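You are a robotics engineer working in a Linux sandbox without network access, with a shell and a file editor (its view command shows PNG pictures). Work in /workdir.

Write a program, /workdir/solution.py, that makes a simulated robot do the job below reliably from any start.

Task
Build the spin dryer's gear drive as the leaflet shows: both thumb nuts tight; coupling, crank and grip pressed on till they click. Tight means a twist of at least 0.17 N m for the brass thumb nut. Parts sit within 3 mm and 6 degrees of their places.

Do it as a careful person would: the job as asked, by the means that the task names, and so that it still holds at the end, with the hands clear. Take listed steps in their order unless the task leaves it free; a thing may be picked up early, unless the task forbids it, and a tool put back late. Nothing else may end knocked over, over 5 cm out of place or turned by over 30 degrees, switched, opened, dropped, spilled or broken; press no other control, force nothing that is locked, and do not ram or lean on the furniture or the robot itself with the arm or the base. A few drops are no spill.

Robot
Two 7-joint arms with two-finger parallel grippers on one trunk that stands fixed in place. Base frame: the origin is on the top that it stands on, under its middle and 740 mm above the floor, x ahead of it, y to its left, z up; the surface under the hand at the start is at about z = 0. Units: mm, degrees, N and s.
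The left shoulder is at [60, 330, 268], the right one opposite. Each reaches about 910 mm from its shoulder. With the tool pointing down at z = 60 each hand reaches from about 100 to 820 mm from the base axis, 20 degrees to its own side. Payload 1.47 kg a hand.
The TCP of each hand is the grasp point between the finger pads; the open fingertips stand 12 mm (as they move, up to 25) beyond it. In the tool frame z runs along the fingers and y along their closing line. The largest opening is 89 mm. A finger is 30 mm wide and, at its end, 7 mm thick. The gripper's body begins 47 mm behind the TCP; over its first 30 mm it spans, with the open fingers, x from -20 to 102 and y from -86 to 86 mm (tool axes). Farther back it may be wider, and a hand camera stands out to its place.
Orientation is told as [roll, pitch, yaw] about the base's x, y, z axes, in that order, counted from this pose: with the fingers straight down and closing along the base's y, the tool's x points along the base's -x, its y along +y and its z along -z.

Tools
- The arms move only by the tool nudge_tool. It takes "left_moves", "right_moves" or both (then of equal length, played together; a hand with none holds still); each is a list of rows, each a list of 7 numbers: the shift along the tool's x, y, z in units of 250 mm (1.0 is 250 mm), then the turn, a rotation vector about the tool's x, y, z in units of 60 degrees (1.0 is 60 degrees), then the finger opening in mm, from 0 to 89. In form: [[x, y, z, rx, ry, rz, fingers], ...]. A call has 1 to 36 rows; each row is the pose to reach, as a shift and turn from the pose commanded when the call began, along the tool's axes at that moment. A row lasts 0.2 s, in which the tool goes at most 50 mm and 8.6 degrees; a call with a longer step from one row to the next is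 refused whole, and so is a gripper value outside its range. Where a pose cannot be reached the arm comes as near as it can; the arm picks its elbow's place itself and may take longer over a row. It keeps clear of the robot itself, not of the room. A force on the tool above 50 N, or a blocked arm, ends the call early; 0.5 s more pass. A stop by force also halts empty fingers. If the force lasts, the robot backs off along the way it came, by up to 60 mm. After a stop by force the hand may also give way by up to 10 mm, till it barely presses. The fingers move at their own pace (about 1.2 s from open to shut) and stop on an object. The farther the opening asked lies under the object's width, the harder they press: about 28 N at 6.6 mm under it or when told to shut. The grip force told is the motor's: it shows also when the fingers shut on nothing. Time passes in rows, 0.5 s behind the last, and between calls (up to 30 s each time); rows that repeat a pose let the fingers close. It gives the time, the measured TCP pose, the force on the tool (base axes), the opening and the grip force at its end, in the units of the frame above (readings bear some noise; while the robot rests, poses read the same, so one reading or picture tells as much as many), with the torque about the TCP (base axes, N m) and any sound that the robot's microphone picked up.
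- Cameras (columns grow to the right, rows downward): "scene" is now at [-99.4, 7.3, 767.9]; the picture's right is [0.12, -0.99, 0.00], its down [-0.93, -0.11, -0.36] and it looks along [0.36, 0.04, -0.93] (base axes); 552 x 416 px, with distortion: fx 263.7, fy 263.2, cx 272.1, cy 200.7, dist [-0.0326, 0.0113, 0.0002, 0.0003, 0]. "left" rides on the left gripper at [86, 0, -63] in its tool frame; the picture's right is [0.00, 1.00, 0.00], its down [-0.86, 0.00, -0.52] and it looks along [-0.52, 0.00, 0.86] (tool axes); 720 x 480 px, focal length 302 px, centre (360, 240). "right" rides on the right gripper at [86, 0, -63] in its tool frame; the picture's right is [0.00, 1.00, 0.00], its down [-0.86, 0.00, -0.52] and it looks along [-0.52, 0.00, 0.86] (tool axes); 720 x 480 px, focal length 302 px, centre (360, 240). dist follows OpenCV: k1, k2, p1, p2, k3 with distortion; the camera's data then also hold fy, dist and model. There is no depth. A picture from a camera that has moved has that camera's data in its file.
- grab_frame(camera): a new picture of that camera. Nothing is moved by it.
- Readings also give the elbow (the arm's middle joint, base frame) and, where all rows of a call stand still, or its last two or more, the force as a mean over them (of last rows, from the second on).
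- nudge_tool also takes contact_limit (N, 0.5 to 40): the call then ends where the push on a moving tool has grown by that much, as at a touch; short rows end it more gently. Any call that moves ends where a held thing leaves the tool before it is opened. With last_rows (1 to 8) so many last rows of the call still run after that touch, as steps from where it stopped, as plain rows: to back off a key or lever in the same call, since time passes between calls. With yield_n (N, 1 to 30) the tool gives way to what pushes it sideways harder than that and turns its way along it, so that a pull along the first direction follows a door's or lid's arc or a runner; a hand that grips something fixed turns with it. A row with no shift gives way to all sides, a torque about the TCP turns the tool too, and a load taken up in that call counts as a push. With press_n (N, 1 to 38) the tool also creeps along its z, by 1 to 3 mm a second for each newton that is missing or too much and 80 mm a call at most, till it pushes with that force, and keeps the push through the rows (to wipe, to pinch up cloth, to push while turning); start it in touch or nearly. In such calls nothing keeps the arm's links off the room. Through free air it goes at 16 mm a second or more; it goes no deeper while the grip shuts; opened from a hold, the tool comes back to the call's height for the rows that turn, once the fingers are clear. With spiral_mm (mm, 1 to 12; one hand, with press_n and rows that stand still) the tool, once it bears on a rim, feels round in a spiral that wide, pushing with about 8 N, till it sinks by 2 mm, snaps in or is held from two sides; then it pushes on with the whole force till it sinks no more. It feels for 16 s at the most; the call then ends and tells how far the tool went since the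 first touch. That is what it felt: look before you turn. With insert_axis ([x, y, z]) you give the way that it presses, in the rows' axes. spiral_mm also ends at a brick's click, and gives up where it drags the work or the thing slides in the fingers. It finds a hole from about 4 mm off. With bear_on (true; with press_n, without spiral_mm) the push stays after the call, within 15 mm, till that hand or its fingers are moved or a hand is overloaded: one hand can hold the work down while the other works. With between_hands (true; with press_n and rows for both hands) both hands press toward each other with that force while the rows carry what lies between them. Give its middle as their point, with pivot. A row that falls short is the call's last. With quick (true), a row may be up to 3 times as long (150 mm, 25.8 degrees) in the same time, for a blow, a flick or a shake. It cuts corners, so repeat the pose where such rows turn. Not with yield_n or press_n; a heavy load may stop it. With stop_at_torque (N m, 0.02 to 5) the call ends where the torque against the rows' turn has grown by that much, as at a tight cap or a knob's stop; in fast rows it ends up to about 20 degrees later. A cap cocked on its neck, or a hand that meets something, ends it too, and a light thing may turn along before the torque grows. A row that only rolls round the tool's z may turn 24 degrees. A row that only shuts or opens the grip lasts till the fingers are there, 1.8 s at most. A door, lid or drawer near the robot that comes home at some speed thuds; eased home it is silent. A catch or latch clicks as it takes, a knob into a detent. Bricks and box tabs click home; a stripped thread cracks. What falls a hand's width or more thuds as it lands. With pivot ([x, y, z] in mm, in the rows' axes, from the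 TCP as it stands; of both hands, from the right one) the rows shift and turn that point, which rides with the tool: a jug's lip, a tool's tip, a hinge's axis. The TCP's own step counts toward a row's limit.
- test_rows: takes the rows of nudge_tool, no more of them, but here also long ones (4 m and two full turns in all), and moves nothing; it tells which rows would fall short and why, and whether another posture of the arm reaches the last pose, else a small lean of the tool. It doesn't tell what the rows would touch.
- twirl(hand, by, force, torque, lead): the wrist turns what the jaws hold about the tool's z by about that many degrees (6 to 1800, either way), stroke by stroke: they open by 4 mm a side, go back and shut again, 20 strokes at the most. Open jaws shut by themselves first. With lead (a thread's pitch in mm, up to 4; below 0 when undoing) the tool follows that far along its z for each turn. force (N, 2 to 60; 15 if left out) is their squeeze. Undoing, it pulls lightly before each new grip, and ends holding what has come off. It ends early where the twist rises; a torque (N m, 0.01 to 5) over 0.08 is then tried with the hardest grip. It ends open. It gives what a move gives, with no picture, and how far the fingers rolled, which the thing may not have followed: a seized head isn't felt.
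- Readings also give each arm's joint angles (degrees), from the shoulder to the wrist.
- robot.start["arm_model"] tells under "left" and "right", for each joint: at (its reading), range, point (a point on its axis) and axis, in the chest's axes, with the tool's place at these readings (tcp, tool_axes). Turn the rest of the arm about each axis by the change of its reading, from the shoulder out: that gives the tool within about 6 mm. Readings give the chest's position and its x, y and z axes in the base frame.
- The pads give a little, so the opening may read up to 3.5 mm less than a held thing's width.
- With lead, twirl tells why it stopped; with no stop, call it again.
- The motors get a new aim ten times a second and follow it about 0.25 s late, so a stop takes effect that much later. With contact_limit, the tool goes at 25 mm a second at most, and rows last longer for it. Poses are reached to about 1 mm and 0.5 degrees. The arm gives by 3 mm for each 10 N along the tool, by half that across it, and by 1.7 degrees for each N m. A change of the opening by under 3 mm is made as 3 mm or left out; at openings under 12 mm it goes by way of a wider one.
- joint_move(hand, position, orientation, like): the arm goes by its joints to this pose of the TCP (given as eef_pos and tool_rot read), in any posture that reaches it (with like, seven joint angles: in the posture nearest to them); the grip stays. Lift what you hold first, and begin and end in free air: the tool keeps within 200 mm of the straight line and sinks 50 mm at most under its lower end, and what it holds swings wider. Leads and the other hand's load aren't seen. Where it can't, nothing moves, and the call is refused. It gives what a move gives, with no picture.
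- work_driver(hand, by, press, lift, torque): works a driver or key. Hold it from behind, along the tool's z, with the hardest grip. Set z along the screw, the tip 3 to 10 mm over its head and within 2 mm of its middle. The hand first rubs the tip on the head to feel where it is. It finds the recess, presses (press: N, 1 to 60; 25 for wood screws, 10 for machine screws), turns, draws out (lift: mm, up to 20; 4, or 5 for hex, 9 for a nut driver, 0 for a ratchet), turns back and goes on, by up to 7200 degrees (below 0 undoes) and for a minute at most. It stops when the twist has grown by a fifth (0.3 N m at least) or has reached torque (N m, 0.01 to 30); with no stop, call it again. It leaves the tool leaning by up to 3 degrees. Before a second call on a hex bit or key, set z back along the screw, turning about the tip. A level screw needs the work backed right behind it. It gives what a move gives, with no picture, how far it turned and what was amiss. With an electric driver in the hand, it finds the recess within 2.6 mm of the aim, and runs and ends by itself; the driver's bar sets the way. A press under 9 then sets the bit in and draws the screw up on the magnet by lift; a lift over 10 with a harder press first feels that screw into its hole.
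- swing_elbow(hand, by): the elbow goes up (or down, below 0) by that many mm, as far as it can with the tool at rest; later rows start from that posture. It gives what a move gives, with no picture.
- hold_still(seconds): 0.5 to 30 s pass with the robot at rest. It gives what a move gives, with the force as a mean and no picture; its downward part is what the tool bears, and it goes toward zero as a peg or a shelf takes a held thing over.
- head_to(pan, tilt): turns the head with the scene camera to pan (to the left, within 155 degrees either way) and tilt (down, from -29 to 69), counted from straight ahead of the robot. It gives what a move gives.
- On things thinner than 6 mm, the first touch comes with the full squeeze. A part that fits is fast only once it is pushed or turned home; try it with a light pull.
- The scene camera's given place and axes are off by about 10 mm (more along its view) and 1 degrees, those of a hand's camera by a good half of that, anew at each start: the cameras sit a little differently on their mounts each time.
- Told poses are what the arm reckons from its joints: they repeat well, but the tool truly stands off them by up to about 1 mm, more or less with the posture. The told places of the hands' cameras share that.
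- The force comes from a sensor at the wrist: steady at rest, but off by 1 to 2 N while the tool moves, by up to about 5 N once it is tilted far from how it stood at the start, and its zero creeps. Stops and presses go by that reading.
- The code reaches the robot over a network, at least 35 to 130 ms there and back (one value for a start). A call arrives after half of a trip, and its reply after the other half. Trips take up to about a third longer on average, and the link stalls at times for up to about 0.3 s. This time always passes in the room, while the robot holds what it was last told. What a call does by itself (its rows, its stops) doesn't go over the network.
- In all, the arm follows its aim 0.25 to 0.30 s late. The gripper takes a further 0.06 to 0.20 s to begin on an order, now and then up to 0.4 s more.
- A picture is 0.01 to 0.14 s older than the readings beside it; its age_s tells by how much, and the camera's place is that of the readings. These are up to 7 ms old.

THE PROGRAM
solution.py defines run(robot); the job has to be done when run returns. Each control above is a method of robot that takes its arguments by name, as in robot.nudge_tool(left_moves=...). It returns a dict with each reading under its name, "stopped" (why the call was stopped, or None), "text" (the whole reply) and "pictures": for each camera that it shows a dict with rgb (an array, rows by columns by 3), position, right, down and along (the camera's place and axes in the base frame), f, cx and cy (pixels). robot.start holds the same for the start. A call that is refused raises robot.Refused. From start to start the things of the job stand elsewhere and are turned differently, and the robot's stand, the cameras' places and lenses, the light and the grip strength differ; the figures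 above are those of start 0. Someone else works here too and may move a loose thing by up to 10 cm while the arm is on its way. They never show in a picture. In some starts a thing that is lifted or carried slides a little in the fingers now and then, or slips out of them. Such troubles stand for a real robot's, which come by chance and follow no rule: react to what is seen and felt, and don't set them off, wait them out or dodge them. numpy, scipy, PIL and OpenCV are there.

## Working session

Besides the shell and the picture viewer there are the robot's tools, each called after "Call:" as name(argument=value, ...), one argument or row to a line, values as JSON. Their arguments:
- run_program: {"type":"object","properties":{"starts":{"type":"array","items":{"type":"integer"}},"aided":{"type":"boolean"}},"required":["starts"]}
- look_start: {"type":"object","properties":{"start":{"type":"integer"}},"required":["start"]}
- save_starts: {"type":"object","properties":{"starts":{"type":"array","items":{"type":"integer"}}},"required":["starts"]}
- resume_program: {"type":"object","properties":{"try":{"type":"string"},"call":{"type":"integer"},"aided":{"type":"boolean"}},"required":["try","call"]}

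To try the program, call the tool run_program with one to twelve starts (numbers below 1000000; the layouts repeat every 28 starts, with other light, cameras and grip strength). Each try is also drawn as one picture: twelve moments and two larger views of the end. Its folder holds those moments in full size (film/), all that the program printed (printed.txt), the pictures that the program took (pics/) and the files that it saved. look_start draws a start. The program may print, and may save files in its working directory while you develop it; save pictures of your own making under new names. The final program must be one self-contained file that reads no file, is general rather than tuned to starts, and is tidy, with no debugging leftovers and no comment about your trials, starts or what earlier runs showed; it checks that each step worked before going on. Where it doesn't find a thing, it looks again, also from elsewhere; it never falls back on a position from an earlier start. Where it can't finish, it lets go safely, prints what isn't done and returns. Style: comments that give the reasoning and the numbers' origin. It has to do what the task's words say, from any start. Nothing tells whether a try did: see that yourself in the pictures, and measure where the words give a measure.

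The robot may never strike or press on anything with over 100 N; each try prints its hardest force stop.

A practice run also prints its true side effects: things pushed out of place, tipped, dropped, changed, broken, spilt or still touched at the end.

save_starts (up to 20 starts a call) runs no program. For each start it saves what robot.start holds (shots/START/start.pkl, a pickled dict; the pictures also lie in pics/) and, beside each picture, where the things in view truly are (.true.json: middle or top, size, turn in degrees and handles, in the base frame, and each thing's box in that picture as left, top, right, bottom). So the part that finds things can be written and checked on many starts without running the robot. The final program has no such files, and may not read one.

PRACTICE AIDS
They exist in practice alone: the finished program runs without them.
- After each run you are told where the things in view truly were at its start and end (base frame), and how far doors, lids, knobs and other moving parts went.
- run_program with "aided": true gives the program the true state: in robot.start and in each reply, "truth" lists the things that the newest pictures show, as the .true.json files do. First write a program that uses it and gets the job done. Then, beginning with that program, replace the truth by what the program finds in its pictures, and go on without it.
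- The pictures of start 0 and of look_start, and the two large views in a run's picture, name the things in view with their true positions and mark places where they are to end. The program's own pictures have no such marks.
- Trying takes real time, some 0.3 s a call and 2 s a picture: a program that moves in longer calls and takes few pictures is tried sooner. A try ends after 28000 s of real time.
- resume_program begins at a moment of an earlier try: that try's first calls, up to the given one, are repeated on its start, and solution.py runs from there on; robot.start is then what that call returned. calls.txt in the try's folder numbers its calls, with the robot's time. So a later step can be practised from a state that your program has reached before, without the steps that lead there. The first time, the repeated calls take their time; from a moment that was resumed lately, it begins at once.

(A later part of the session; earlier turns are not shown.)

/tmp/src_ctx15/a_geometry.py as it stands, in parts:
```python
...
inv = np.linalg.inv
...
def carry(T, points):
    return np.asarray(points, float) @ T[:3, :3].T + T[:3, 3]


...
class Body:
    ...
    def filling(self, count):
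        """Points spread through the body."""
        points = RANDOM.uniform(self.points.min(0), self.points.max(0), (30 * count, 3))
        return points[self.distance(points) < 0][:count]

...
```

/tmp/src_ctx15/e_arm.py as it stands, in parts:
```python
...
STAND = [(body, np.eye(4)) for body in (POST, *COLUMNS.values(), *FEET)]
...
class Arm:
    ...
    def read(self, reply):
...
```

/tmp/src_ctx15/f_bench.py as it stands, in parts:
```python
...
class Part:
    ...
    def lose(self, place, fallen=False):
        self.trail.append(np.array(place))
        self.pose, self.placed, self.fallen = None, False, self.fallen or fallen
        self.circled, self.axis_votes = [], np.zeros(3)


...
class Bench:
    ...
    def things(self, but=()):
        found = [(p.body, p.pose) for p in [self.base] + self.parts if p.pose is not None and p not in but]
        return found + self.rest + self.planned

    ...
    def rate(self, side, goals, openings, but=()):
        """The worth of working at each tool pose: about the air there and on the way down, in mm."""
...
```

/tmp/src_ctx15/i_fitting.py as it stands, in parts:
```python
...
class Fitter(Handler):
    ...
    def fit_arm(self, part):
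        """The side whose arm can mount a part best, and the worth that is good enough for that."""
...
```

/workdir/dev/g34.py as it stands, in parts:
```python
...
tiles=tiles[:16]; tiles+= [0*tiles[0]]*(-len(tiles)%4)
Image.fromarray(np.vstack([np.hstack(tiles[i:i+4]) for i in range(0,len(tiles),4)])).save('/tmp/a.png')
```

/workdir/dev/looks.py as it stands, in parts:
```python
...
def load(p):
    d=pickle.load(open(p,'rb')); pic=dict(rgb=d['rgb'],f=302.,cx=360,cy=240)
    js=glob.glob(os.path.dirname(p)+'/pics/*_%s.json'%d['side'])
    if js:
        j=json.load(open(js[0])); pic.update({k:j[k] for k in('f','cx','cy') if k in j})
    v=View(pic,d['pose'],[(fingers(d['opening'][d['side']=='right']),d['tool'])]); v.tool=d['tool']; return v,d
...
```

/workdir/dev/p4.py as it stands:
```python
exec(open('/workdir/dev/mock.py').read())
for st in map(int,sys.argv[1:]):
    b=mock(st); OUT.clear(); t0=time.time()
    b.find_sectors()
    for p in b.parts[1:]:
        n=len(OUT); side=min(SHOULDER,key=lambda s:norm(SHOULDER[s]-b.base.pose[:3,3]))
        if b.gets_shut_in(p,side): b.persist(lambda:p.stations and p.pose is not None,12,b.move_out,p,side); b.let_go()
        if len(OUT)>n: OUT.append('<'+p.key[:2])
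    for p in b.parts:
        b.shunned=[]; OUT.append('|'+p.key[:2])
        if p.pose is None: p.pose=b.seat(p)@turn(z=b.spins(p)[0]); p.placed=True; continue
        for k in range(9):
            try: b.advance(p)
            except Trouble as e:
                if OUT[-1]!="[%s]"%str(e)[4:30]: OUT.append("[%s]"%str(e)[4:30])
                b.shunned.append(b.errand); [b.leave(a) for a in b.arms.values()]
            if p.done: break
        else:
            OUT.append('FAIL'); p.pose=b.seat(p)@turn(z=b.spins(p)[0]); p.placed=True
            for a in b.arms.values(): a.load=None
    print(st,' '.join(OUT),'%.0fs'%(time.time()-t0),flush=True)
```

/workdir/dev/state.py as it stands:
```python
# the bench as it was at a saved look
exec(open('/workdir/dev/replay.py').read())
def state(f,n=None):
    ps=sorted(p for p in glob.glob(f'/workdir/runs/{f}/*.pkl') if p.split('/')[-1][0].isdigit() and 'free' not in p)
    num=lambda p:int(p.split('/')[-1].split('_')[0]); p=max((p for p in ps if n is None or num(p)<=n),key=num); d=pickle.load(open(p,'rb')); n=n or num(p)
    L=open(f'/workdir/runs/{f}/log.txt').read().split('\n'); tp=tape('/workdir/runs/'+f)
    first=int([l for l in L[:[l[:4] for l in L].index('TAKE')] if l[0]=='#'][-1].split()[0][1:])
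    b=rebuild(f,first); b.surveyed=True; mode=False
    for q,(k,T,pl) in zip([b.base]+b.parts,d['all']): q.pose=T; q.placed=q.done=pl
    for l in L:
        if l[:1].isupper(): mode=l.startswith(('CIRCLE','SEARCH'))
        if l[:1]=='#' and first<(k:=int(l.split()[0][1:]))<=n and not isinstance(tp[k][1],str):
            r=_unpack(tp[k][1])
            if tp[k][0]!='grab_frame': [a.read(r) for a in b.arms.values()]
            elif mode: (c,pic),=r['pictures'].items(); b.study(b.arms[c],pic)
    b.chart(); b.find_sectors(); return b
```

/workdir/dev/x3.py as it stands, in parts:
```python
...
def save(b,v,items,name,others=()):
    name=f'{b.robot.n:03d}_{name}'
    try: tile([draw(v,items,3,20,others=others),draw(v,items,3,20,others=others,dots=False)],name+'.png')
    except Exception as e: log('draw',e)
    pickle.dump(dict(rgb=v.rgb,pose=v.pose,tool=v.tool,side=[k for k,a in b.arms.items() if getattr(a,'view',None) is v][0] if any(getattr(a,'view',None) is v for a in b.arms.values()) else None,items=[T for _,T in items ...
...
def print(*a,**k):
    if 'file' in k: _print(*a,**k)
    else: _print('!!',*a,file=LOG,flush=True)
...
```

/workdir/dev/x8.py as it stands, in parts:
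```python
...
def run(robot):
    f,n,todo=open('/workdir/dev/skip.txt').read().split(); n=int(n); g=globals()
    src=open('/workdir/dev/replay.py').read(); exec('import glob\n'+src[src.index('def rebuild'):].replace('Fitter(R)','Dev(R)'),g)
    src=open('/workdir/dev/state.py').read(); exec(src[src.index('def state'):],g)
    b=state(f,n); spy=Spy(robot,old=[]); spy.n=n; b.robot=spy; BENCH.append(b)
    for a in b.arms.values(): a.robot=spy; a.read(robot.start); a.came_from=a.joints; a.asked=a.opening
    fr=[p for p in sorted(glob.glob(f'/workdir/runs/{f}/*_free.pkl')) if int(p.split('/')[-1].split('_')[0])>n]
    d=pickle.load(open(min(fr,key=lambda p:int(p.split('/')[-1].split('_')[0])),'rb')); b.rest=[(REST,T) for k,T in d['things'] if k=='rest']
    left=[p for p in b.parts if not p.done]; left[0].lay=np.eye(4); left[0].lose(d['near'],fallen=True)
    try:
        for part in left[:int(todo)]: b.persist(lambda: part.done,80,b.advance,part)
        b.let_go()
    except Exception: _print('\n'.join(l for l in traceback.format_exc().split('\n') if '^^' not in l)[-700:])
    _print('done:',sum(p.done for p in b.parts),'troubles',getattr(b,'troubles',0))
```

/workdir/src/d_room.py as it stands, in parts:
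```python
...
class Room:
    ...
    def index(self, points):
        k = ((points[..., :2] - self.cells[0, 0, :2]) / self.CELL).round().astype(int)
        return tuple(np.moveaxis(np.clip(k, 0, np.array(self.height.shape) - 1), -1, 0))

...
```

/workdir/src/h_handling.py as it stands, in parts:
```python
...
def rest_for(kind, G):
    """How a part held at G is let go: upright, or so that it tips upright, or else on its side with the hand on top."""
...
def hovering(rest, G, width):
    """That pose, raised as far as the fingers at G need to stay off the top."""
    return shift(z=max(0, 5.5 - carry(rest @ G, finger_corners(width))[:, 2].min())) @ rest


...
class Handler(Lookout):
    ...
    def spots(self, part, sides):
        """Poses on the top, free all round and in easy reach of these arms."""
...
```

```bash
cd /workdir && ls runs/051_start221/pics/*.png | xargs -n1 basename | tr '\n' ' '; cat runs/051_start221/pics/393_right.json; echo; awk '/^TAKE crank/{c++} c==1' runs/052_start221/log.txt | cut -c1-200 | head -40; cat dev/p4.sh; ls dev
```

```text
000_left.png 000_right.png 000_scene.png 005_left.png 008_left.png 012_left.png 016_right.png 017_scene.png 022_right.png 027_right.png 032_left.png 037_right.png 045_right.png 048_right.png 051_right.png 062_right.png 070_right.png 077_right.png 079_right.png 083_right.png 100_right.png 108_right.png 112_right.png 114_right.png 117_right.png 127_right.png 133_right.png 142_left.png 145_left.png 148_left.png 164_left.png 170_left.png 174_left.png 177_left.png 180_left.png 194_left.png 205_left.png 211_right.png 213_right.png 216_right.png 225_right.png 230_right.png 233_right.png 236_right.png 272_right.png 277_right.png 279_right.png 282_right.png 297_right.png 304_right.png 307_right.png 309_right.png 343_right.png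 349_left.png 351_left.png 355_left.png 371_left.png 388_right.png 390_right.png 393_right.png {"position": [318.1, -331.3, 58.1], "right": [0.1433, -0.9896, -0.0009], "down": [-0.6089, -0.0889, 0.7882], "along": [-0.7802, -0.1125, -0.6153], "f": 302.2, "cx": 360.0, "cy": 240.0, "age_s": 0.104}
TAKE crank right [ 59.9 -20.6  42.2] lean 48 rate 7.6 cpu 73
#327 nudge r1[0 0 0 0 0 0 23.9] | t691 -16.7 -92.4 350.5 / -0.1 0 77.9 F 0.4 -0.6 0.2 Tz 0.0 w 24.1 0.1   
#328 joint hand=left | t693 361.4 196.4 149.4 / 0 0.1 65.8 F 0.7 0.3 -0.5 Tz 0.0 w 30.0 0.0 q 24 -21 -1 152 0 49 -90  
#329 joint hand=right | t695 212.2 -129.6 218.8 / -20.1 -6.2 -46.8 F 0.4 -0.5 0.5 Tz -0.04 w 24.1 0.1 q 54 -24 0 140 -2 85 -77  
#330 joint hand=right | t698 250.3 -340.8 104.2 / -0.1 -41.8 -172.3 F 0.4 -0.4 0.2 Tz -0.04 w 24.1 0.1 q 3 -5 -1 148 -4 79 -4  
#331 grab_ camera=right 
  seen crank [ 171.6 -291.4   12. ] y-82.7 t90.0 d [-0.6 -1.6] m0.46 TRUTH d[-1.2  0.4 -0.5] y98.0 t90 z[-4.0, 26.0]
#332 nudge r19[27.8 1.8 75.5 0.1 -0.2 0.3 23.9] contact_limit=8 | t703 221.2 -346.3 29.4 / 0.1 -42.1 -172.2 F 0.3 -0.4 0.4 Tz -0.05 w 24.1 0.1   
#333 grab_ camera=right 
  seen crank [ 173.2 -292.    12. ] y-82.0 t90.0 d [ 1.6 -0.6] m0.58 TRUTH d[ 0.8  0.1 -0.5] y98.0 t90 z[-4.0, 26.0]
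#334 nudge r3[1.7 0.4 -1.5 -0.1 0.1 -0.2 23.9] contact_limit=8 | t704 224 -346.5 29.2 / 0.1 -42.2 -172.2 F 0.7 -0.5 0.3 Tz -0.07 w 24.1 0.1   
#335 nudge r1[0 0 0 0 0 0 0] | t706 224 -346.5 29.2 / 0.1 -42.1 -172.2 F 0.6 -0.6 0.4 Tz -0.07 w 8.1 27.4   
#336 grab_ camera=right 
#337 nudge r6[-4.3 0 -11.2 0 0 0 0] contact_limit=15 | t708 227.7 -345.8 40.5 / 0.1 -42.1 -172.2 F 0.5 -0.3 -0.1 Tz -0.04 w 8.1 27.6   
#338 nudge r7[-22.9 0 -59.4 0 0 0 0] | t710 251.2 -342.4 99.7 / 0.1 -42.1 -172.2 F 0.4 -0.7 0.2 Tz -0.08 w 8.1 28.1   
  held [-20.3 -61.   41.9] m0.42 TRUTH d[-27.6  -3.9 -70.5] y98.0 t90 z[67.0, 96.0]
SETDOWN crank right
#339 joint hand=left | t714 215.4 61.5 252.9 / -0.1 0 29.7 F 0.6 0.1 0 Tz 0.0 w 30.0 0.0 q 60 -33 0 143 0 70 -90  
#340 joint hand=left | t715 33.6 81.4 350.2 / 0 -0.2 -5.8 F 0.6 0.6 -0.2 Tz -0.01 w 30.0 0.1 q 95 -44 1 134 0 91 -90  
#341 joint hand=right | t716 330.4 -316.6 100.8 / -4.5 -27.7 -159.4 F 0.6 -0.2 -0.1 Tz -0.03 w 8.1 27.5 q 5 -3 0 142 -3 69 -13  
#342 joint hand=right | t717 408.4 -281.7 116.9 / -3.9 -13.5 -148.7 F 0.4 -0.5 -0.2 Tz -0.02 w 8.1 28.2 q 7 -2 2 138 -2 59 -21  
#343 joint hand=right | t718 480.6 -240.2 150 / 0.1 0 -137.9 F 0.6 -0.6 -0.3 Tz -0.01 w 8.1 27.5 q 9 -2 3 132 0 49 -30  
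#344 joint hand=right | t719 466.1 -190.2 149.8 / 0 0 -122.6 F 0.5 -0.5 0 Tz -0.01 w 8.1 27.9 q 12 -2 7 133 0 49 -39  
#345 joint hand=right | t720 447 -143 149.3 / 0.1 0 -106.8 F 0.7 -0.5 0.2 Tz 0.0 w 8.1 27.8 q 16 -2 10 133 0 49 -48  
#346 joint hand=right | t721 422.1 -98.1 150.3 / 0 0 -91.7 F 0.8 -0.4 0.3 Tz 0.0 w 8.1 27.7 q 19 -2 13 132 0 49 -56  
#347 joint hand=right | t722 391.4 -56.8 149.9 / 0 -0.1 -76.1 F 0.8 -0.4 -0.1 Tz -0.01 w 8.1 28.1 q 23 -2 17 132 1 49 -65  
#348 joint hand=right | t724 356.5 -18.6 150.3 / 0.1 -0.1 -60.9 F 0.6 -0.7 0 Tz -0.01 w 8.1 27.5 q 26 -2 20 132 1 49 -73  
#349 joint hand=right | t725 317.3 13.9 149.8 / 0 0 -45.2 F 0.6 -0.4 0.3 Tz 0.0 w 8.1 27.2 q 30 -2 23 133 1 49 -82  
#350 joint hand=right | t726 275 42.2 150.4 / 0 0 -29.8 F 0.8 -0.3 0.1 Tz 0.0 w 8.1 28.3 q 33 -2 26 132 1 49 -91  
#351 joint hand=right | t727 286.6 68 159.8 / 0.5 1.6 -29.8 F 0.7 -0.7 0.2 Tz 0.0 w 8.1 27.5 q 33 2 27 126 1 51 -91  
#352 joint hand=right | t728 298.9 92.1 165.4 / 0.7 3.1 -30.3 F 0.8 -0.2 -0.1 Tz 0.0 w 8.1 27.6 q 34 7 26 120 0 53 -90  
#353 joint hand=right | t729 312.5 114.9 169.3 / 0.7 4 -30.2 F 0.5 -0.8 -0.1 Tz 0.0 w 8.1 28.3 q 44 11 16 114 1 55 -91  
#354 joint hand=right | t730 325.7 135.4 169.4 / 0.5 4.4 -30.3 F 0.7 -0.5 0 Tz -0.01 w 8.1 27.7 q 44 16 16 108 0 57 -90  
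#355 joint hand=right | t731 339.2 154.4 168.9 / 0.6 4.4 -30.3 F 0.5 -0.5 0.1 Tz 0.0 w 8.1 28.4 q 44 20 16 102 -1 58 -90  
#356 joint hand=right | t732 351.7 173 165.7 / 0.3 3.8 -30.8 F 0.5 -0.9 -0.1 Tz 0.0 w 8.1 28.0 q 52 24 8 95 1 60 -90  
#357 joint hand=right | t732 363.3 190.2 161.5 / 0.2 3.1 -30.8 F 0.9 -0.5 0.1 Tz 0.0 w 8.1 27.6 q 53 29 8 89 0 62 -90  
#358 joint hand=right | t733 372.3 208 156.4 / 0.2 1.7 -30.5 F 0.6 -0.4 0.3 Tz 0.0 w 8.1 27.6 q 54 33 7 83 -2 64 -89  
#359 joint hand=right | t734 380 223.8 149.7 / 0 0.1 -30 F 0.4 -0.4 -0.1 Tz 0.0 w 8.1 27.7 q 58 38 2 77 -1 65 -89  
#360 joint hand=right | t735 379.6 224.4 210.3 / 0 0.1 -30 F 0.6 -0.3 -0.2 Tz 0.0 w 8.1 27.9 q 58 36 3 70 -2 74 -89  
#361 joint hand=right | t736 316.9 219 170.2 / -6.7 10.2 -19.1 F 0.7 -0.5 0 Tz -0.03 w 8.1 28.3 q 61 37 1 74 8 78 -102  
#!/bin/bash
cd /workdir; export OMP_NUM_THREADS=1 OPENBLAS_NUM_THREADS=1
echo "$@" | tr ' ' '\n' | xargs -P2 -n1 timeout 400 python dev/p4.py 2>&1 | sort -n | tail -30 | cut -c1-330
bases.pkl
build.sh
cal0.pkl
cal1.pkl
cov0.py
cov1.py
cov2.py
crop.py
dr.py
draw.py
dv.py
e_head.py
ed.py
ex1.py
ex2.py
ex3.py
ex4.py
ex5.py
fv.py
g1.py
g10.py
g11.py
g12.py
g13.py
g14.py
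g16.py
g17.py
g18.py
g19.py
g2.py
g20.py
g21.py
g22.py
g22s.py
g23.py
g24.py
g25.py
g3.py
g30.py
g31.py
g32.py
g33.py
g34.py
g35.py
g4.py
g5.py
g6.py
g7.py
g8.py
g9.py
geo1.py
geo2.py
geo3.py
geo4.py
geo5.py
geo6.py
hull.pkl
k1.py
k2.py
kin0.py
lib0.py
looks.py
m.py
m2.py
m3.py
m4.py
m5.py
m6.py
m7.py
m8.py
m9.py
mkviews.py
mm.py
mock.py
mont.py
mont0.png
mont1.png
mont2.png
mp.py
p1.py
p10.py
p2.py
p3.py
p4.py
p4.sh
p5.py
p6.py
p7.py
p8.py
p9.py
pics.py
r1.py
r2.py
r3.py
r4.py
replay.py
resume.txt
s1.py
s2.py
s3.py
seg.sh
skip.txt
state.py
sv.py
sv2.py
t1.py
t2.py
t3.py
t4.py
t5.py
t6.py
t7.py
tr.sh
trs.sh
truth.py
v.png
v2.png
v3.png
vis0.py
vw.py
w.png
w2.png
x1.py
x2.py
x3.py
x4.py
x5.py
x6.py
x7.py
x8.py
x_common.py
x_room0.py
```

View /workdir/runs/051_start221/film.png

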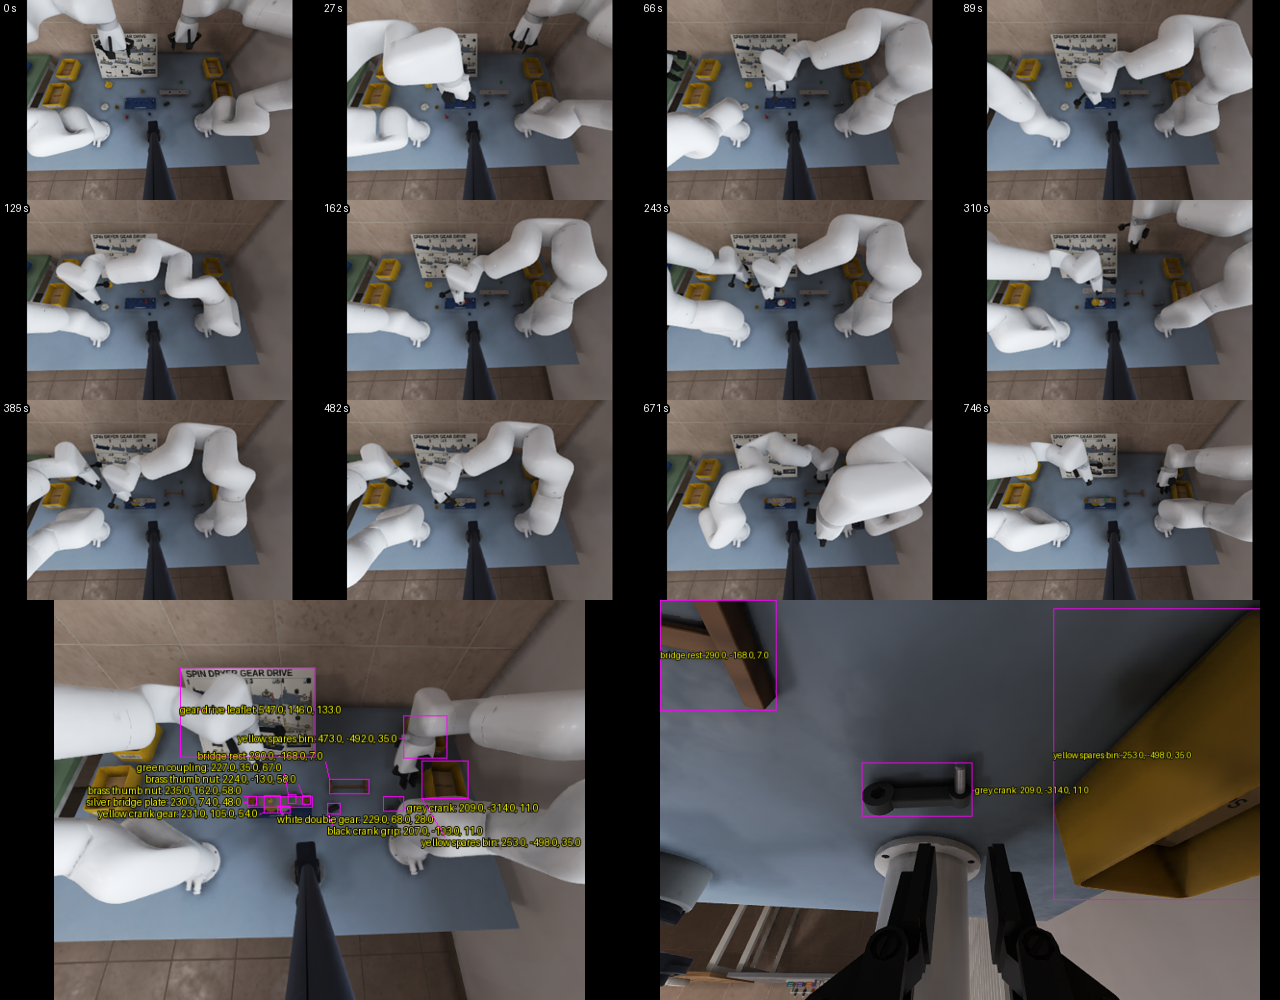

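```bash
cd /workdir && cat > dev/g36.py <<'EOF'
exec(open('/workdir/dev/state.py').read())
b=state('052_start221',338); d=pickle.load(open('runs/052_start221/338_crank_shut.pkl','rb'))
part=b.part('crank'); arm=b.arms['right']; held=inv(d['tool'])@d['items'][0]; arm.load=(part,held); part.lose(d['items'][0][:3,3])
print(b.fit_arm(part),b.sectors)
for sides in ({'left','right'},{'right'}):
    rest=rest_for(part.kind,inv(held)); spots=b.spots(part,sides); places=spots@rest
    worth=b.rate('right',[hovering(T,inv(held),arm.opening)@inv(held) for T in places],arm.opening+16)
    mids=np.array([carry(T,part.body.middle)[:2] for T in spots]).round()
    for m in np.unique(mids,axis=0): print(sides,m,worth[(mids==m).all(1)].round())
h=b.room.height; im=cv2.applyColorMap(np.uint8(h/280*255),cv2.COLORMAP_JET)
for body,T in b.things()+STAND:
    i,j=b.room.index(carry(T,body.filling(300))); im[i,j]=255
Image.fromarray(cv2.resize(im[::-1,::-1,::-1][40:260,80:400],None,fx=3,fy=3,interpolation=0)).save('/tmp/a.png')
EOF
python dev/g36.py; cat /tmp/bash_jobs.1000/56c7d7d81485/stdout
```

```text
('right', 8) {'left': (np.float64(-180.0), np.float64(180.0)), 'right': (np.float64(-180.0), np.float64(180.0))}
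{'left', 'right'} [360. -30.] [  13.  -15.  -57.  -80. -999.   10.  -12.  -10.  -33.  -27.]
{'left', 'right'} [360.  60.] [ -10.  -50.  -83. -999. -999.    7.   -5.  -12.  -12.  -41.]
{'left', 'right'} [360. 150.] [ -10.  -65. -119. -999. -999. -999.   -6.    2.  -12.  -10.]
{'left', 'right'} [ 420. -180.] [ -32.   -3.  -35. -999.  -63.    3.  -14.  -22. -999.    3.]
{'right'} [ 90. 150.] [-999.    1.   -3.   21.  -71. -999.  -56.  -54.  -39.  -36.]
{'right'} [ 450. -300.] [ -53.  -53.  -72. -999.  -26.   16.   10.    7.   -7.  -47.]
{'right'} [ 480. -210.] [ -47.  -29.  -97. -999.  -59.  -29.   20.   -8.    4.   -6.]
{'right'} [ 540. -300.] [ -57.  -94. -999. -999.  -39.  -41.   22.   12.    1.  -66.]
117
```

View /tmp/a.png

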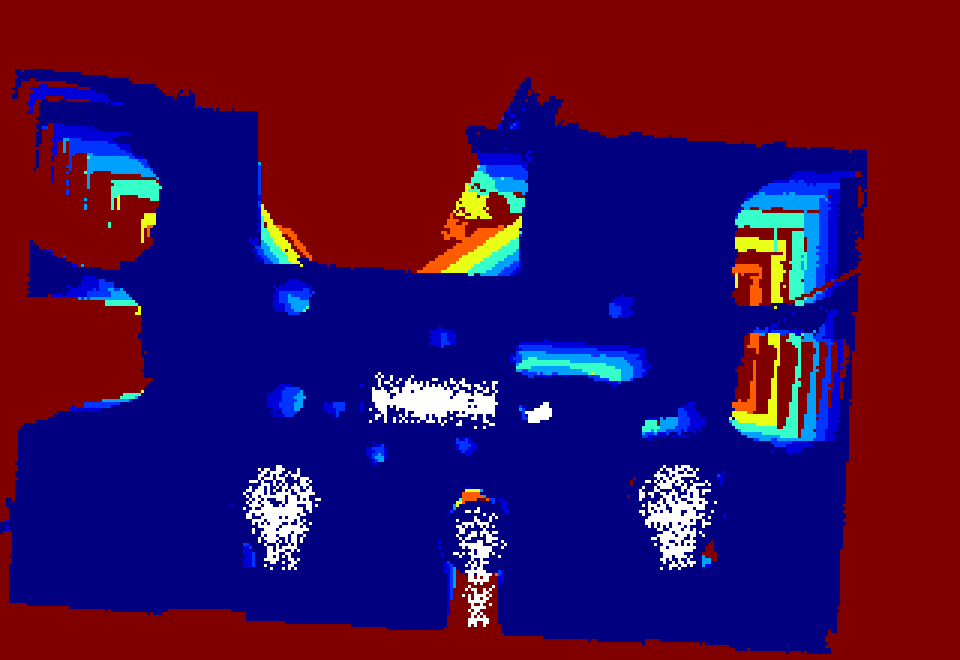

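```bash
cd /workdir && for f in runs/04[578]*/log.txt runs/052*/log.txt; do echo -n "$(basename $(dirname $f) | cut -c10-): "; awk '/^AIM/{a=1} a&&/^  crank/{match($0,/ y[-0-9.]+/); y=substr($0,RSTART+2,RLENGTH-2); m=(y<0?y+180:y-180); printf "%.1f(%s) ", m, $NF}' $f; echo -n " | "; done; echo; awk '/^AIM/{a=1} a' runs/052_start223/log.txt | cut -c1-190 | head -30
```

```text
138: 1.5(m0.70)  | 139: 3.2(m0.76) -0.1(m0.62)  | 140: 2.9(m0.48) 2.6(m0.54) 1.8(m0.53)  | 141: -0.5(m0.52)  | 183: -9.0(m0.66) -0.3(m0.64)  | 189: -0.2(m0.71)  | 190: 1.9(m0.65)  | 195: -4.3(m0.72) -0.5(m0.70)  | 196: -0.5(m0.63)  | 197: -2.4(m0.58) -0.9(m0.71)  | 198: 0.6(m0.65)  | 199: -0.9(m0.43)  | 142: -0.9(m0.77)  | 143: -2.3(m0.75) 0.2(m0.80)  | 144: 0.5(m0.70)  | 145: 4.1(m0.56) 0.8(m0.62)  | 146: -7.8(m0.60) 0.0(m0.41)  | 147: -4.4(m0.79) 0.7(m0.72)  | 148: -1.6(m0.78)  | 149: 0.0(m0.52)  | 150: -6.9(m0.78) 0.2(m0.68)  | 151: -5.7(m0.45) -0.4(m0.48)  | 152: -8.3(m0.44) -1.5(m0.58)  | 153: -6.4(m0.68) 0.0(m0.68)  | 42: -0.8(m0.57)  | 43: 4.4(m0.72) 2.6(m0.57) 2.7(m0.60) 1.8(m0.62)  | 44: -2.1(m0.52) 0.1(m0.58)  | 45: -1.1(m0.75)  | 46: 2.2(m0.44) 0.8(m0.45)  | 47: -0.9(m0.55)  | 48: 3.5(m0.70) 2.3(m0.66) 2.3(m0.64) 2.6(m0.57) 1.2(m0.71)  | 49: 2.8(m0.62) -0.1(m0.51)  | 50: 0.5(m0.79)  | 51: -2.5(m0.45) 0.3(m0.54)  | 52: 0.1(m0.56)  | 53: 5.7(m0.57) 0.0(m0.79)  | 215:  | 221: -1.5(m0.68)  | 223: 1.5(m0.69)  | 
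AIM
#536 nudge r1[0 0 0 0 0 0 37.9] | t1038 311.3 -257.2 205 / 0.8 -0.6 -141.4 F -0.3 0 0.1 Tz 0.02 w 38.0 0.1   
#537 joint hand=right | t1039 308.2 -260.3 210.2 / 0 -0.1 -135 F -0.3 -0.5 -0.1 Tz 0.01 w 38.0 0.0 q 16 -44 0 156 0 68 -29  
#538 grab_ camera=right 
  base [ 298.8 -350.9   -0.1] y-97.1 t0.0 m0.60 pinion:13(0.06) white:4(0.00) yellow:29(0.46)
  crank [0.1 0.  0. ] y-178.5 t3.0 m0.69
```

```bash
cd /workdir && cat /tmp/bash_jobs.1000/56c7d7d81485/stdout; cat > dev/g37.py <<'EOF'
import pickle,numpy as np,collections
np.set_printoptions(precision=2,suppress=True,linewidth=170)
D=[pickle.load(open(f'/tmp/g35_{h}.pkl','rb')) for h in (0,1)]; R=D[0][0]+D[1][0]; BL=D[0][1]+D[1][1]
print('runs',len({r['f'] for r in R}),'blobs',D[0][2][0]+D[1][2][0],len(BL))
T=[r for r in R if r['d']<12]; F=[r for r in R if r['d']>40]
P=[0,0.5,1,5,25,50,75,95,100]
for k in ('rim','rimb','wide','wideb','hue','mm'):
    print('%-6s T'%k,np.nanpercentile([r[k] for r in T],P),' F',np.nanpercentile([r[k] for r in F],P))
best=collections.defaultdict(float)
for r in T: best[r['f'],r['key']]=max(best[r['f'],r['key']],r['s'])
rules=dict(now=lambda r:r['rim']>=.25,wide15=lambda r:r['wide']>.15,wide10=lambda r:r['wide']>.10,wideb25=lambda r:r['wideb']>.25,wideb15=lambda r:r['wideb']>.15,hue5=lambda r:r['hue']>.5 and r['wide']>.05,hue7=lambda r:r['hue']>.7 and r['wide']>.05,all=lambda r:True)
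for nm,f in rules.items():
    ff=[r for r in F if f(r)]
    print(nm,'blobs',sum(map(f,BL)),'true',sum(map(f,T)),'false',len(ff),'beating the true',sum(r['s']>best[r['f'],r['key']] for r in ff),dict(collections.Counter(r['key'] for r in ff)))
print('false ones let in by wide15:')
for r in F:
    if rules['wide10'](r) and not rules['now'](r): print(' ',r['f'],r['key'],r['n'],'%.2f'%r['s'],r['near'],'%.0f'%r['dn'],'wide %.2f hue %.2f'%(r['wide'],r['hue']))
print('true ones refused now:')
for r in T:
    if not rules['now'](r): print(' ',r['f'],r['key'],r['n'],'%.2f'%r['s'],'rim %.2f wide %.2f wideb %.2f hue %.2f'%(r['rim'],r['wide'],r['wideb'],r['hue']))
EOF
python dev/g37.py | head -120
```

```text
117
runs 60 blobs 42657 30770
rim    T [0.02 0.12 0.19 0.41 0.63 0.76 0.87 0.99 1.  ]  F [0.   0.   0.   0.   0.   0.   0.21 0.74 0.91]
rimb   T [0.03 0.13 0.22 0.43 0.63 0.76 0.88 0.99 1.  ]  F [0.   0.   0.   0.   0.   0.   0.21 0.79 0.98]
wide   T [0.11 0.26 0.31 0.52 0.75 0.88 0.94 0.99 1.  ]  F [0.01 0.01 0.01 0.02 0.1  0.17 0.3  0.73 0.91]
wideb  T [0.17 0.29 0.38 0.58 0.78 0.89 0.94 0.99 1.  ]  F [0.01 0.01 0.01 0.02 0.1  0.17 0.32 0.82 0.98]
hue    T [0.48 0.7  0.73 0.88 1.   1.   1.   1.   1.  ]  F [0.   0.   0.   0.   0.15 0.23 0.39 1.   1.  ]
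mm     T [0.14 0.28 0.38 0.57 0.78 0.88 0.94 0.98 1.  ]  F [0.   0.   0.   0.02 0.07 0.14 0.26 0.79 0.97]
now blobs 17081 true 2018 false 59 beating the true 0 {'crank': 14, 'spacer': 21, 'grip': 16, 'bridge': 6, 'pinion': 1, 'nut': 1}
wide15 blobs 26077 true 2042 false 151 beating the true 3 {'crank': 68, 'spacer': 26, 'coupling': 30, 'grip': 18, 'bridge': 6, 'pinion': 1, 'nut': 2}
wide10 blobs 27483 true 2046 false 200 beating the true 3 {'crank': 82, 'spacer': 26, 'coupling': 49, 'grip': 18, 'nut': 17, 'bridge': 6, 'pinion': 2}
wideb25 blobs 23224 true 2040 false 84 beating the true 1 {'crank': 32, 'spacer': 26, 'grip': 18, 'bridge': 6, 'nut': 1, 'coupling': 1}
wideb15 blobs 26307 true 2046 false 154 beating the true 3 {'crank': 69, 'spacer': 26, 'coupling': 32, 'grip': 18, 'bridge': 6, 'pinion': 1, 'nut': 2}
hue5 blobs 18234 true 2044 false 57 beating the true 0 {'crank': 12, 'spacer': 22, 'grip': 17, 'bridge': 5, 'nut': 1}
hue7 blobs 11518 true 2034 false 42 beating the true 0 {'grip': 15, 'spacer': 17, 'crank': 4, 'bridge': 5, 'nut': 1}
all blobs 30770 true 2046 false 266 beating the true 3 {'crank': 100, 'spacer': 35, 'nut': 38, 'coupling': 67, 'grip': 18, 'bridge': 6, 'pinion': 2}
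false ones let in by wide15:
  052_start223 crank left 0.31 yellow spares bin 54 wide 0.23 hue 0.30
  052_start223 crank right 0.36 yellow spares bin 51 wide 0.35 hue 0.25
  052_start215 coupling left 0.36 black crank grip 222 wide 0.18 hue 0.01
  052_start215 crank right 0.42 yellow spares bin 45 wide 0.14 hue 0.13
  052_start215 crank right 0.31 yellow spares bin 72 wide 0.19 hue 0.35
  052_start215 crank 46 0.37 yellow spares bin 75 wide 0.35 hue 0.23
  052_start215 crank 59 0.31 yellow spares bin 48 wide 0.33 hue 0.52
  052_start215 crank 59 0.32 yellow spares bin 48 wide 0.24 hue 0.05
  052_start215 crank 59 0.41 yellow spares bin 61 wide 0.18 hue 0.03
  048_start52 nut 6 0.32 gear drive leaflet 196 wide 0.14 hue 0.25
  048_start52 nut 21 0.28 gear drive leaflet 193 wide 0.14 hue 0.25
  048_start52 coupling left 0.37 yellow spares bin 241 wide 0.15 hue 0.12
  048_start52 coupling 29 0.38 yellow spares bin 256 wide 0.20 hue 0.25
  048_start50 coupling left 0.31 yellow spares bin 224 wide 0.12 hue 0.26
  048_start48 coupling 6 0.28 yellow spares bin 291 wide 0.13 hue 0.22
  048_start44 coupling 6 0.36 yellow spares bin 173 wide 0.23 hue 0.11
  048_start44 coupling 11 0.35 yellow spares bin 171 wide 0.24 hue 0.30
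  048_start42 crank right 0.41 yellow spares bin 41 wide 0.17 hue 0.04
  048_start42 crank right 0.46 yellow spares bin 46 wide 0.16 hue 0.05
  047_start150 nut 4 0.29 gear drive leaflet 248 wide 0.14 hue 0.00
  047_start150 coupling 22 0.36 yellow spares bin 252 wide 0.19 hue 0.24
  047_start148 spacer 5 0.48 white double gear 4 wide 0.58 hue 0.60
  047_start148 spacer 19 0.47 white double gear 7 wide 0.54 hue 0.46
  047_start148 nut right 0.31 green coupling 226 wide 0.14 hue 0.00
  047_start144 crank left 0.31 yellow spares bin 81 wide 0.13 hue 0.34
  047_start142 coupling 4 0.37 yellow spares bin 340 wide 0.18 hue 0.08
  045_start198 coupling 14 0.27 brass thumb nut 271 wide 0.24 hue 0.28
  045_start198 coupling 22 0.29 brass thumb nut 278 wide 0.12 hue 0.24
  045_start198 crank 4 0.31 yellow spares bin 81 wide 0.20 hue 0.32
  045_start196 nut right 0.39 gear drive leaflet 147 wide 0.12 hue 0.19
  045_start196 nut 29 0.35 gear drive leaflet 106 wide 0.13 hue 0.22
  045_start196 coupling right 0.39 yellow spares bin 246 wide 0.16 hue 0.20
  045_start196 coupling 8 0.33 gear drive leaflet 250 wide 0.17 hue 0.20
  045_start196 coupling 29 0.32 gear drive leaflet 254 wide 0.18 hue 0.22
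  045_start190 coupling 24 0.27 yellow spares bin 207 wide 0.15 hue 0.37
  045_start183 nut 6 0.40 gear drive leaflet 123 wide 0.13 hue 0.18
  045_start183 coupling 6 0.40 gear drive leaflet 255 wide 0.15 hue 0.20
  045_start183 crank 4 0.29 yellow spares bin 83 wide 0.21 hue 0.36
  045_start140 coupling right 0.50 gear drive leaflet 287 wide 0.12 hue 0.24
  045_start140 coupling 13 0.30 gear drive leaflet 255 wide 0.18 hue 0.25
  045_start138 crank right 0.40 yellow spares bin 43 wide 0.27 hue 0.17
  044_start193 coupling left 0.34 green coupling 268 wide 0.15 hue 0.26
  044_start193 coupling 6 0.40 gear drive leaflet 247 wide 0.17 hue 0.24
  044_start193 coupling 12 0.40 gear drive leaflet 248 wide 0.17 hue 0.26
  044_start193 crank 4 0.29 gear drive leaflet 202 wide 0.12 hue 0.07
  044_start191 coupling right 0.45 gear drive leaflet 272 wide 0.12 hue 0.22
  044_start191 coupling 16 0.39 yellow spares bin 247 wide 0.20 hue 0.22
  044_start189 crank left 0.28 yellow spares bin 80 wide 0.26 hue 0.37
  044_start189 crank left 0.34 yellow spares bin 53 wide 0.20 hue 0.33
  044_start189 crank right 0.36 yellow spares bin 63 wide 0.25 hue 0.08
  044_start187 coupling 6 0.52 gear drive leaflet 243 wide 0.16 hue 0.09
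  044_start187 coupling 33 0.28 brass thumb nut 212 wide 0.17 hue 0.22
  044_start187 crank right 0.40 yellow spares bin 45 wide 0.18 hue 0.14
  044_start187 crank right 0.28 yellow spares bin 74 wide 0.25 hue 0.40
  044_start187 crank 13 0.42 yellow spares bin 47 wide 0.30 hue 0.11
  044_start185 spacer 5 0.37 white double gear 3 wide 0.75 hue 0.55
  044_start185 crank right 0.32 yellow spares bin 77 wide 0.32 hue 0.23
  044_start185 crank right 0.43 yellow spares bin 41 wide 0.17 hue 0.08
  044_start185 crank 34 0.28 yellow spares bin 51 wide 0.22 hue 0.19
  044_start183 nut 6 0.40 gear drive leaflet 122 wide 0.13 hue 0.19
  044_start183 nut 20 0.31 gear drive leaflet 131 wide 0.14 hue 0.21
  044_start183 coupling 6 0.41 gear drive leaflet 254 wide 0.15 hue 0.20
  044_start183 crank 4 0.31 yellow spares bin 82 wide 0.21 hue 0.35
  043_start181 crank right 0.42 yellow spares bin 70 wide 0.22 hue 0.04
  043_start181 crank right 0.50 yellow spares bin 50 wide 0.13 hue 0.07
  043_start179 nut left 0.31 gear drive leaflet 301 wide 0.14 hue 0.22
  043_start179 crank right 0.41 yellow spares bin 43 wide 0.34 hue 0.21
  043_start179 crank 24 0.35 yellow spares bin 67 wide 0.37 hue 0.14
  043_start177 crank right 0.41 yellow spares bin 41 wide 0.18 hue 0.15
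  043_start175 crank right 0.40 yellow spares bin 42 wide 0.23 hue 0.15
  043_start175 grip 11 0.42 bridge rest 44 wide 0.35 hue 0.54
  048_start53 coupling 14 0.36 gear drive leaflet 248 wide 0.19 hue 0.22
  048_start51 coupling right 0.33 yellow spares bin 258 wide 0.15 hue 0.22
  048_start51 coupling 12 0.36 yellow spares bin 244 wide 0.18 hue 0.24
  048_start49 crank right 0.44 yellow spares bin 65 wide 0.24 hue 0.14
  048_start47 coupling left 0.45 black crank grip 284 wide 0.21 hue 0.26
  048_start47 coupling 6 0.50 gear drive leaflet 232 wide 0.14 hue 0.22
  048_start47 coupling 39 0.29 brass thumb nut 209 wide 0.14 hue 0.24
  048_start47 crank right 0.40 yellow spares bin 42 wide 0.21 hue 0.12
  048_start47 crank 18 0.39 yellow spares bin 45 wide 0.32 hue 0.16
  048_start45 spacer 5 0.37 white double gear 4 wide 0.75 hue 0.46
  048_start45 crank right 0.38 yellow spares bin 43 wide 0.20 hue 0.04
  048_start45 crank right 0.35 yellow spares bin 48 wide 0.11 hue 0.32
  048_start43 nut left 0.40 yellow spares bin 240 wide 0.12 hue 0.25
  048_start43 nut 6 0.44 gear drive leaflet 119 wide 0.11 hue 0.20
  048_start43 coupling 6 0.45 gear drive leaflet 252 wide 0.18 hue 0.22
  047_start153 crank right 0.41 yellow spares bin 46 wide 0.39 hue 0.15
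  047_start153 crank right 0.46 yellow spares bin 28 wide 0.14 hue 0.11
  047_start151 crank right 0.36 yellow spares bin 69 wide 0.18 hue 0.15
  047_start149 crank right 0.41 yellow spares bin 44 wide 0.23 hue 0.16
  047_start149 grip 10 0.36 silver bridge plate 38 wide 0.30 hue 0.37
  047_start147 crank right 0.38 yellow spares bin 39 wide 0.15 hue 0.07
  047_start145 coupling right 0.53 gear drive leaflet 265 wide 0.15 hue 0.20
  047_start145 crank left 0.32 yellow spares bin 53 wide 0.24 hue 0.37
  047_start143 coupling left 0.30 yellow spares bin 294 wide 0.11 hue 0.24
  047_start143 coupling 6 0.34 gear drive leaflet 288 wide 0.11 hue 0.23
  047_start143 coupling 23 0.34 gear drive leaflet 220 wide 0.13 hue 0.24
  047_start143 crank 4 0.29 yellow spares bin 83 wide 0.19 hue 0.37
  045_start199 coupling left 0.28 yellow spares bin 301 wide 0.14 hue 0.24
  045_start199 coupling 6 0.28 gear drive leaflet 287 wide 0.11 hue 0.23
  045_start199 crank 4 0.27 yellow spares bin 85 wide 0.19 hue 0.40
  045_start199 crank 23 0.36 yellow spares bin 45 wide 0.28 hue 0.08
  045_start197 crank left 0.27 yellow spares bin 78 wide 0.19 hue 0.38
  045_start197 crank left 0.33 yellow spares bin 53 wide 0.19 hue 0.31
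```

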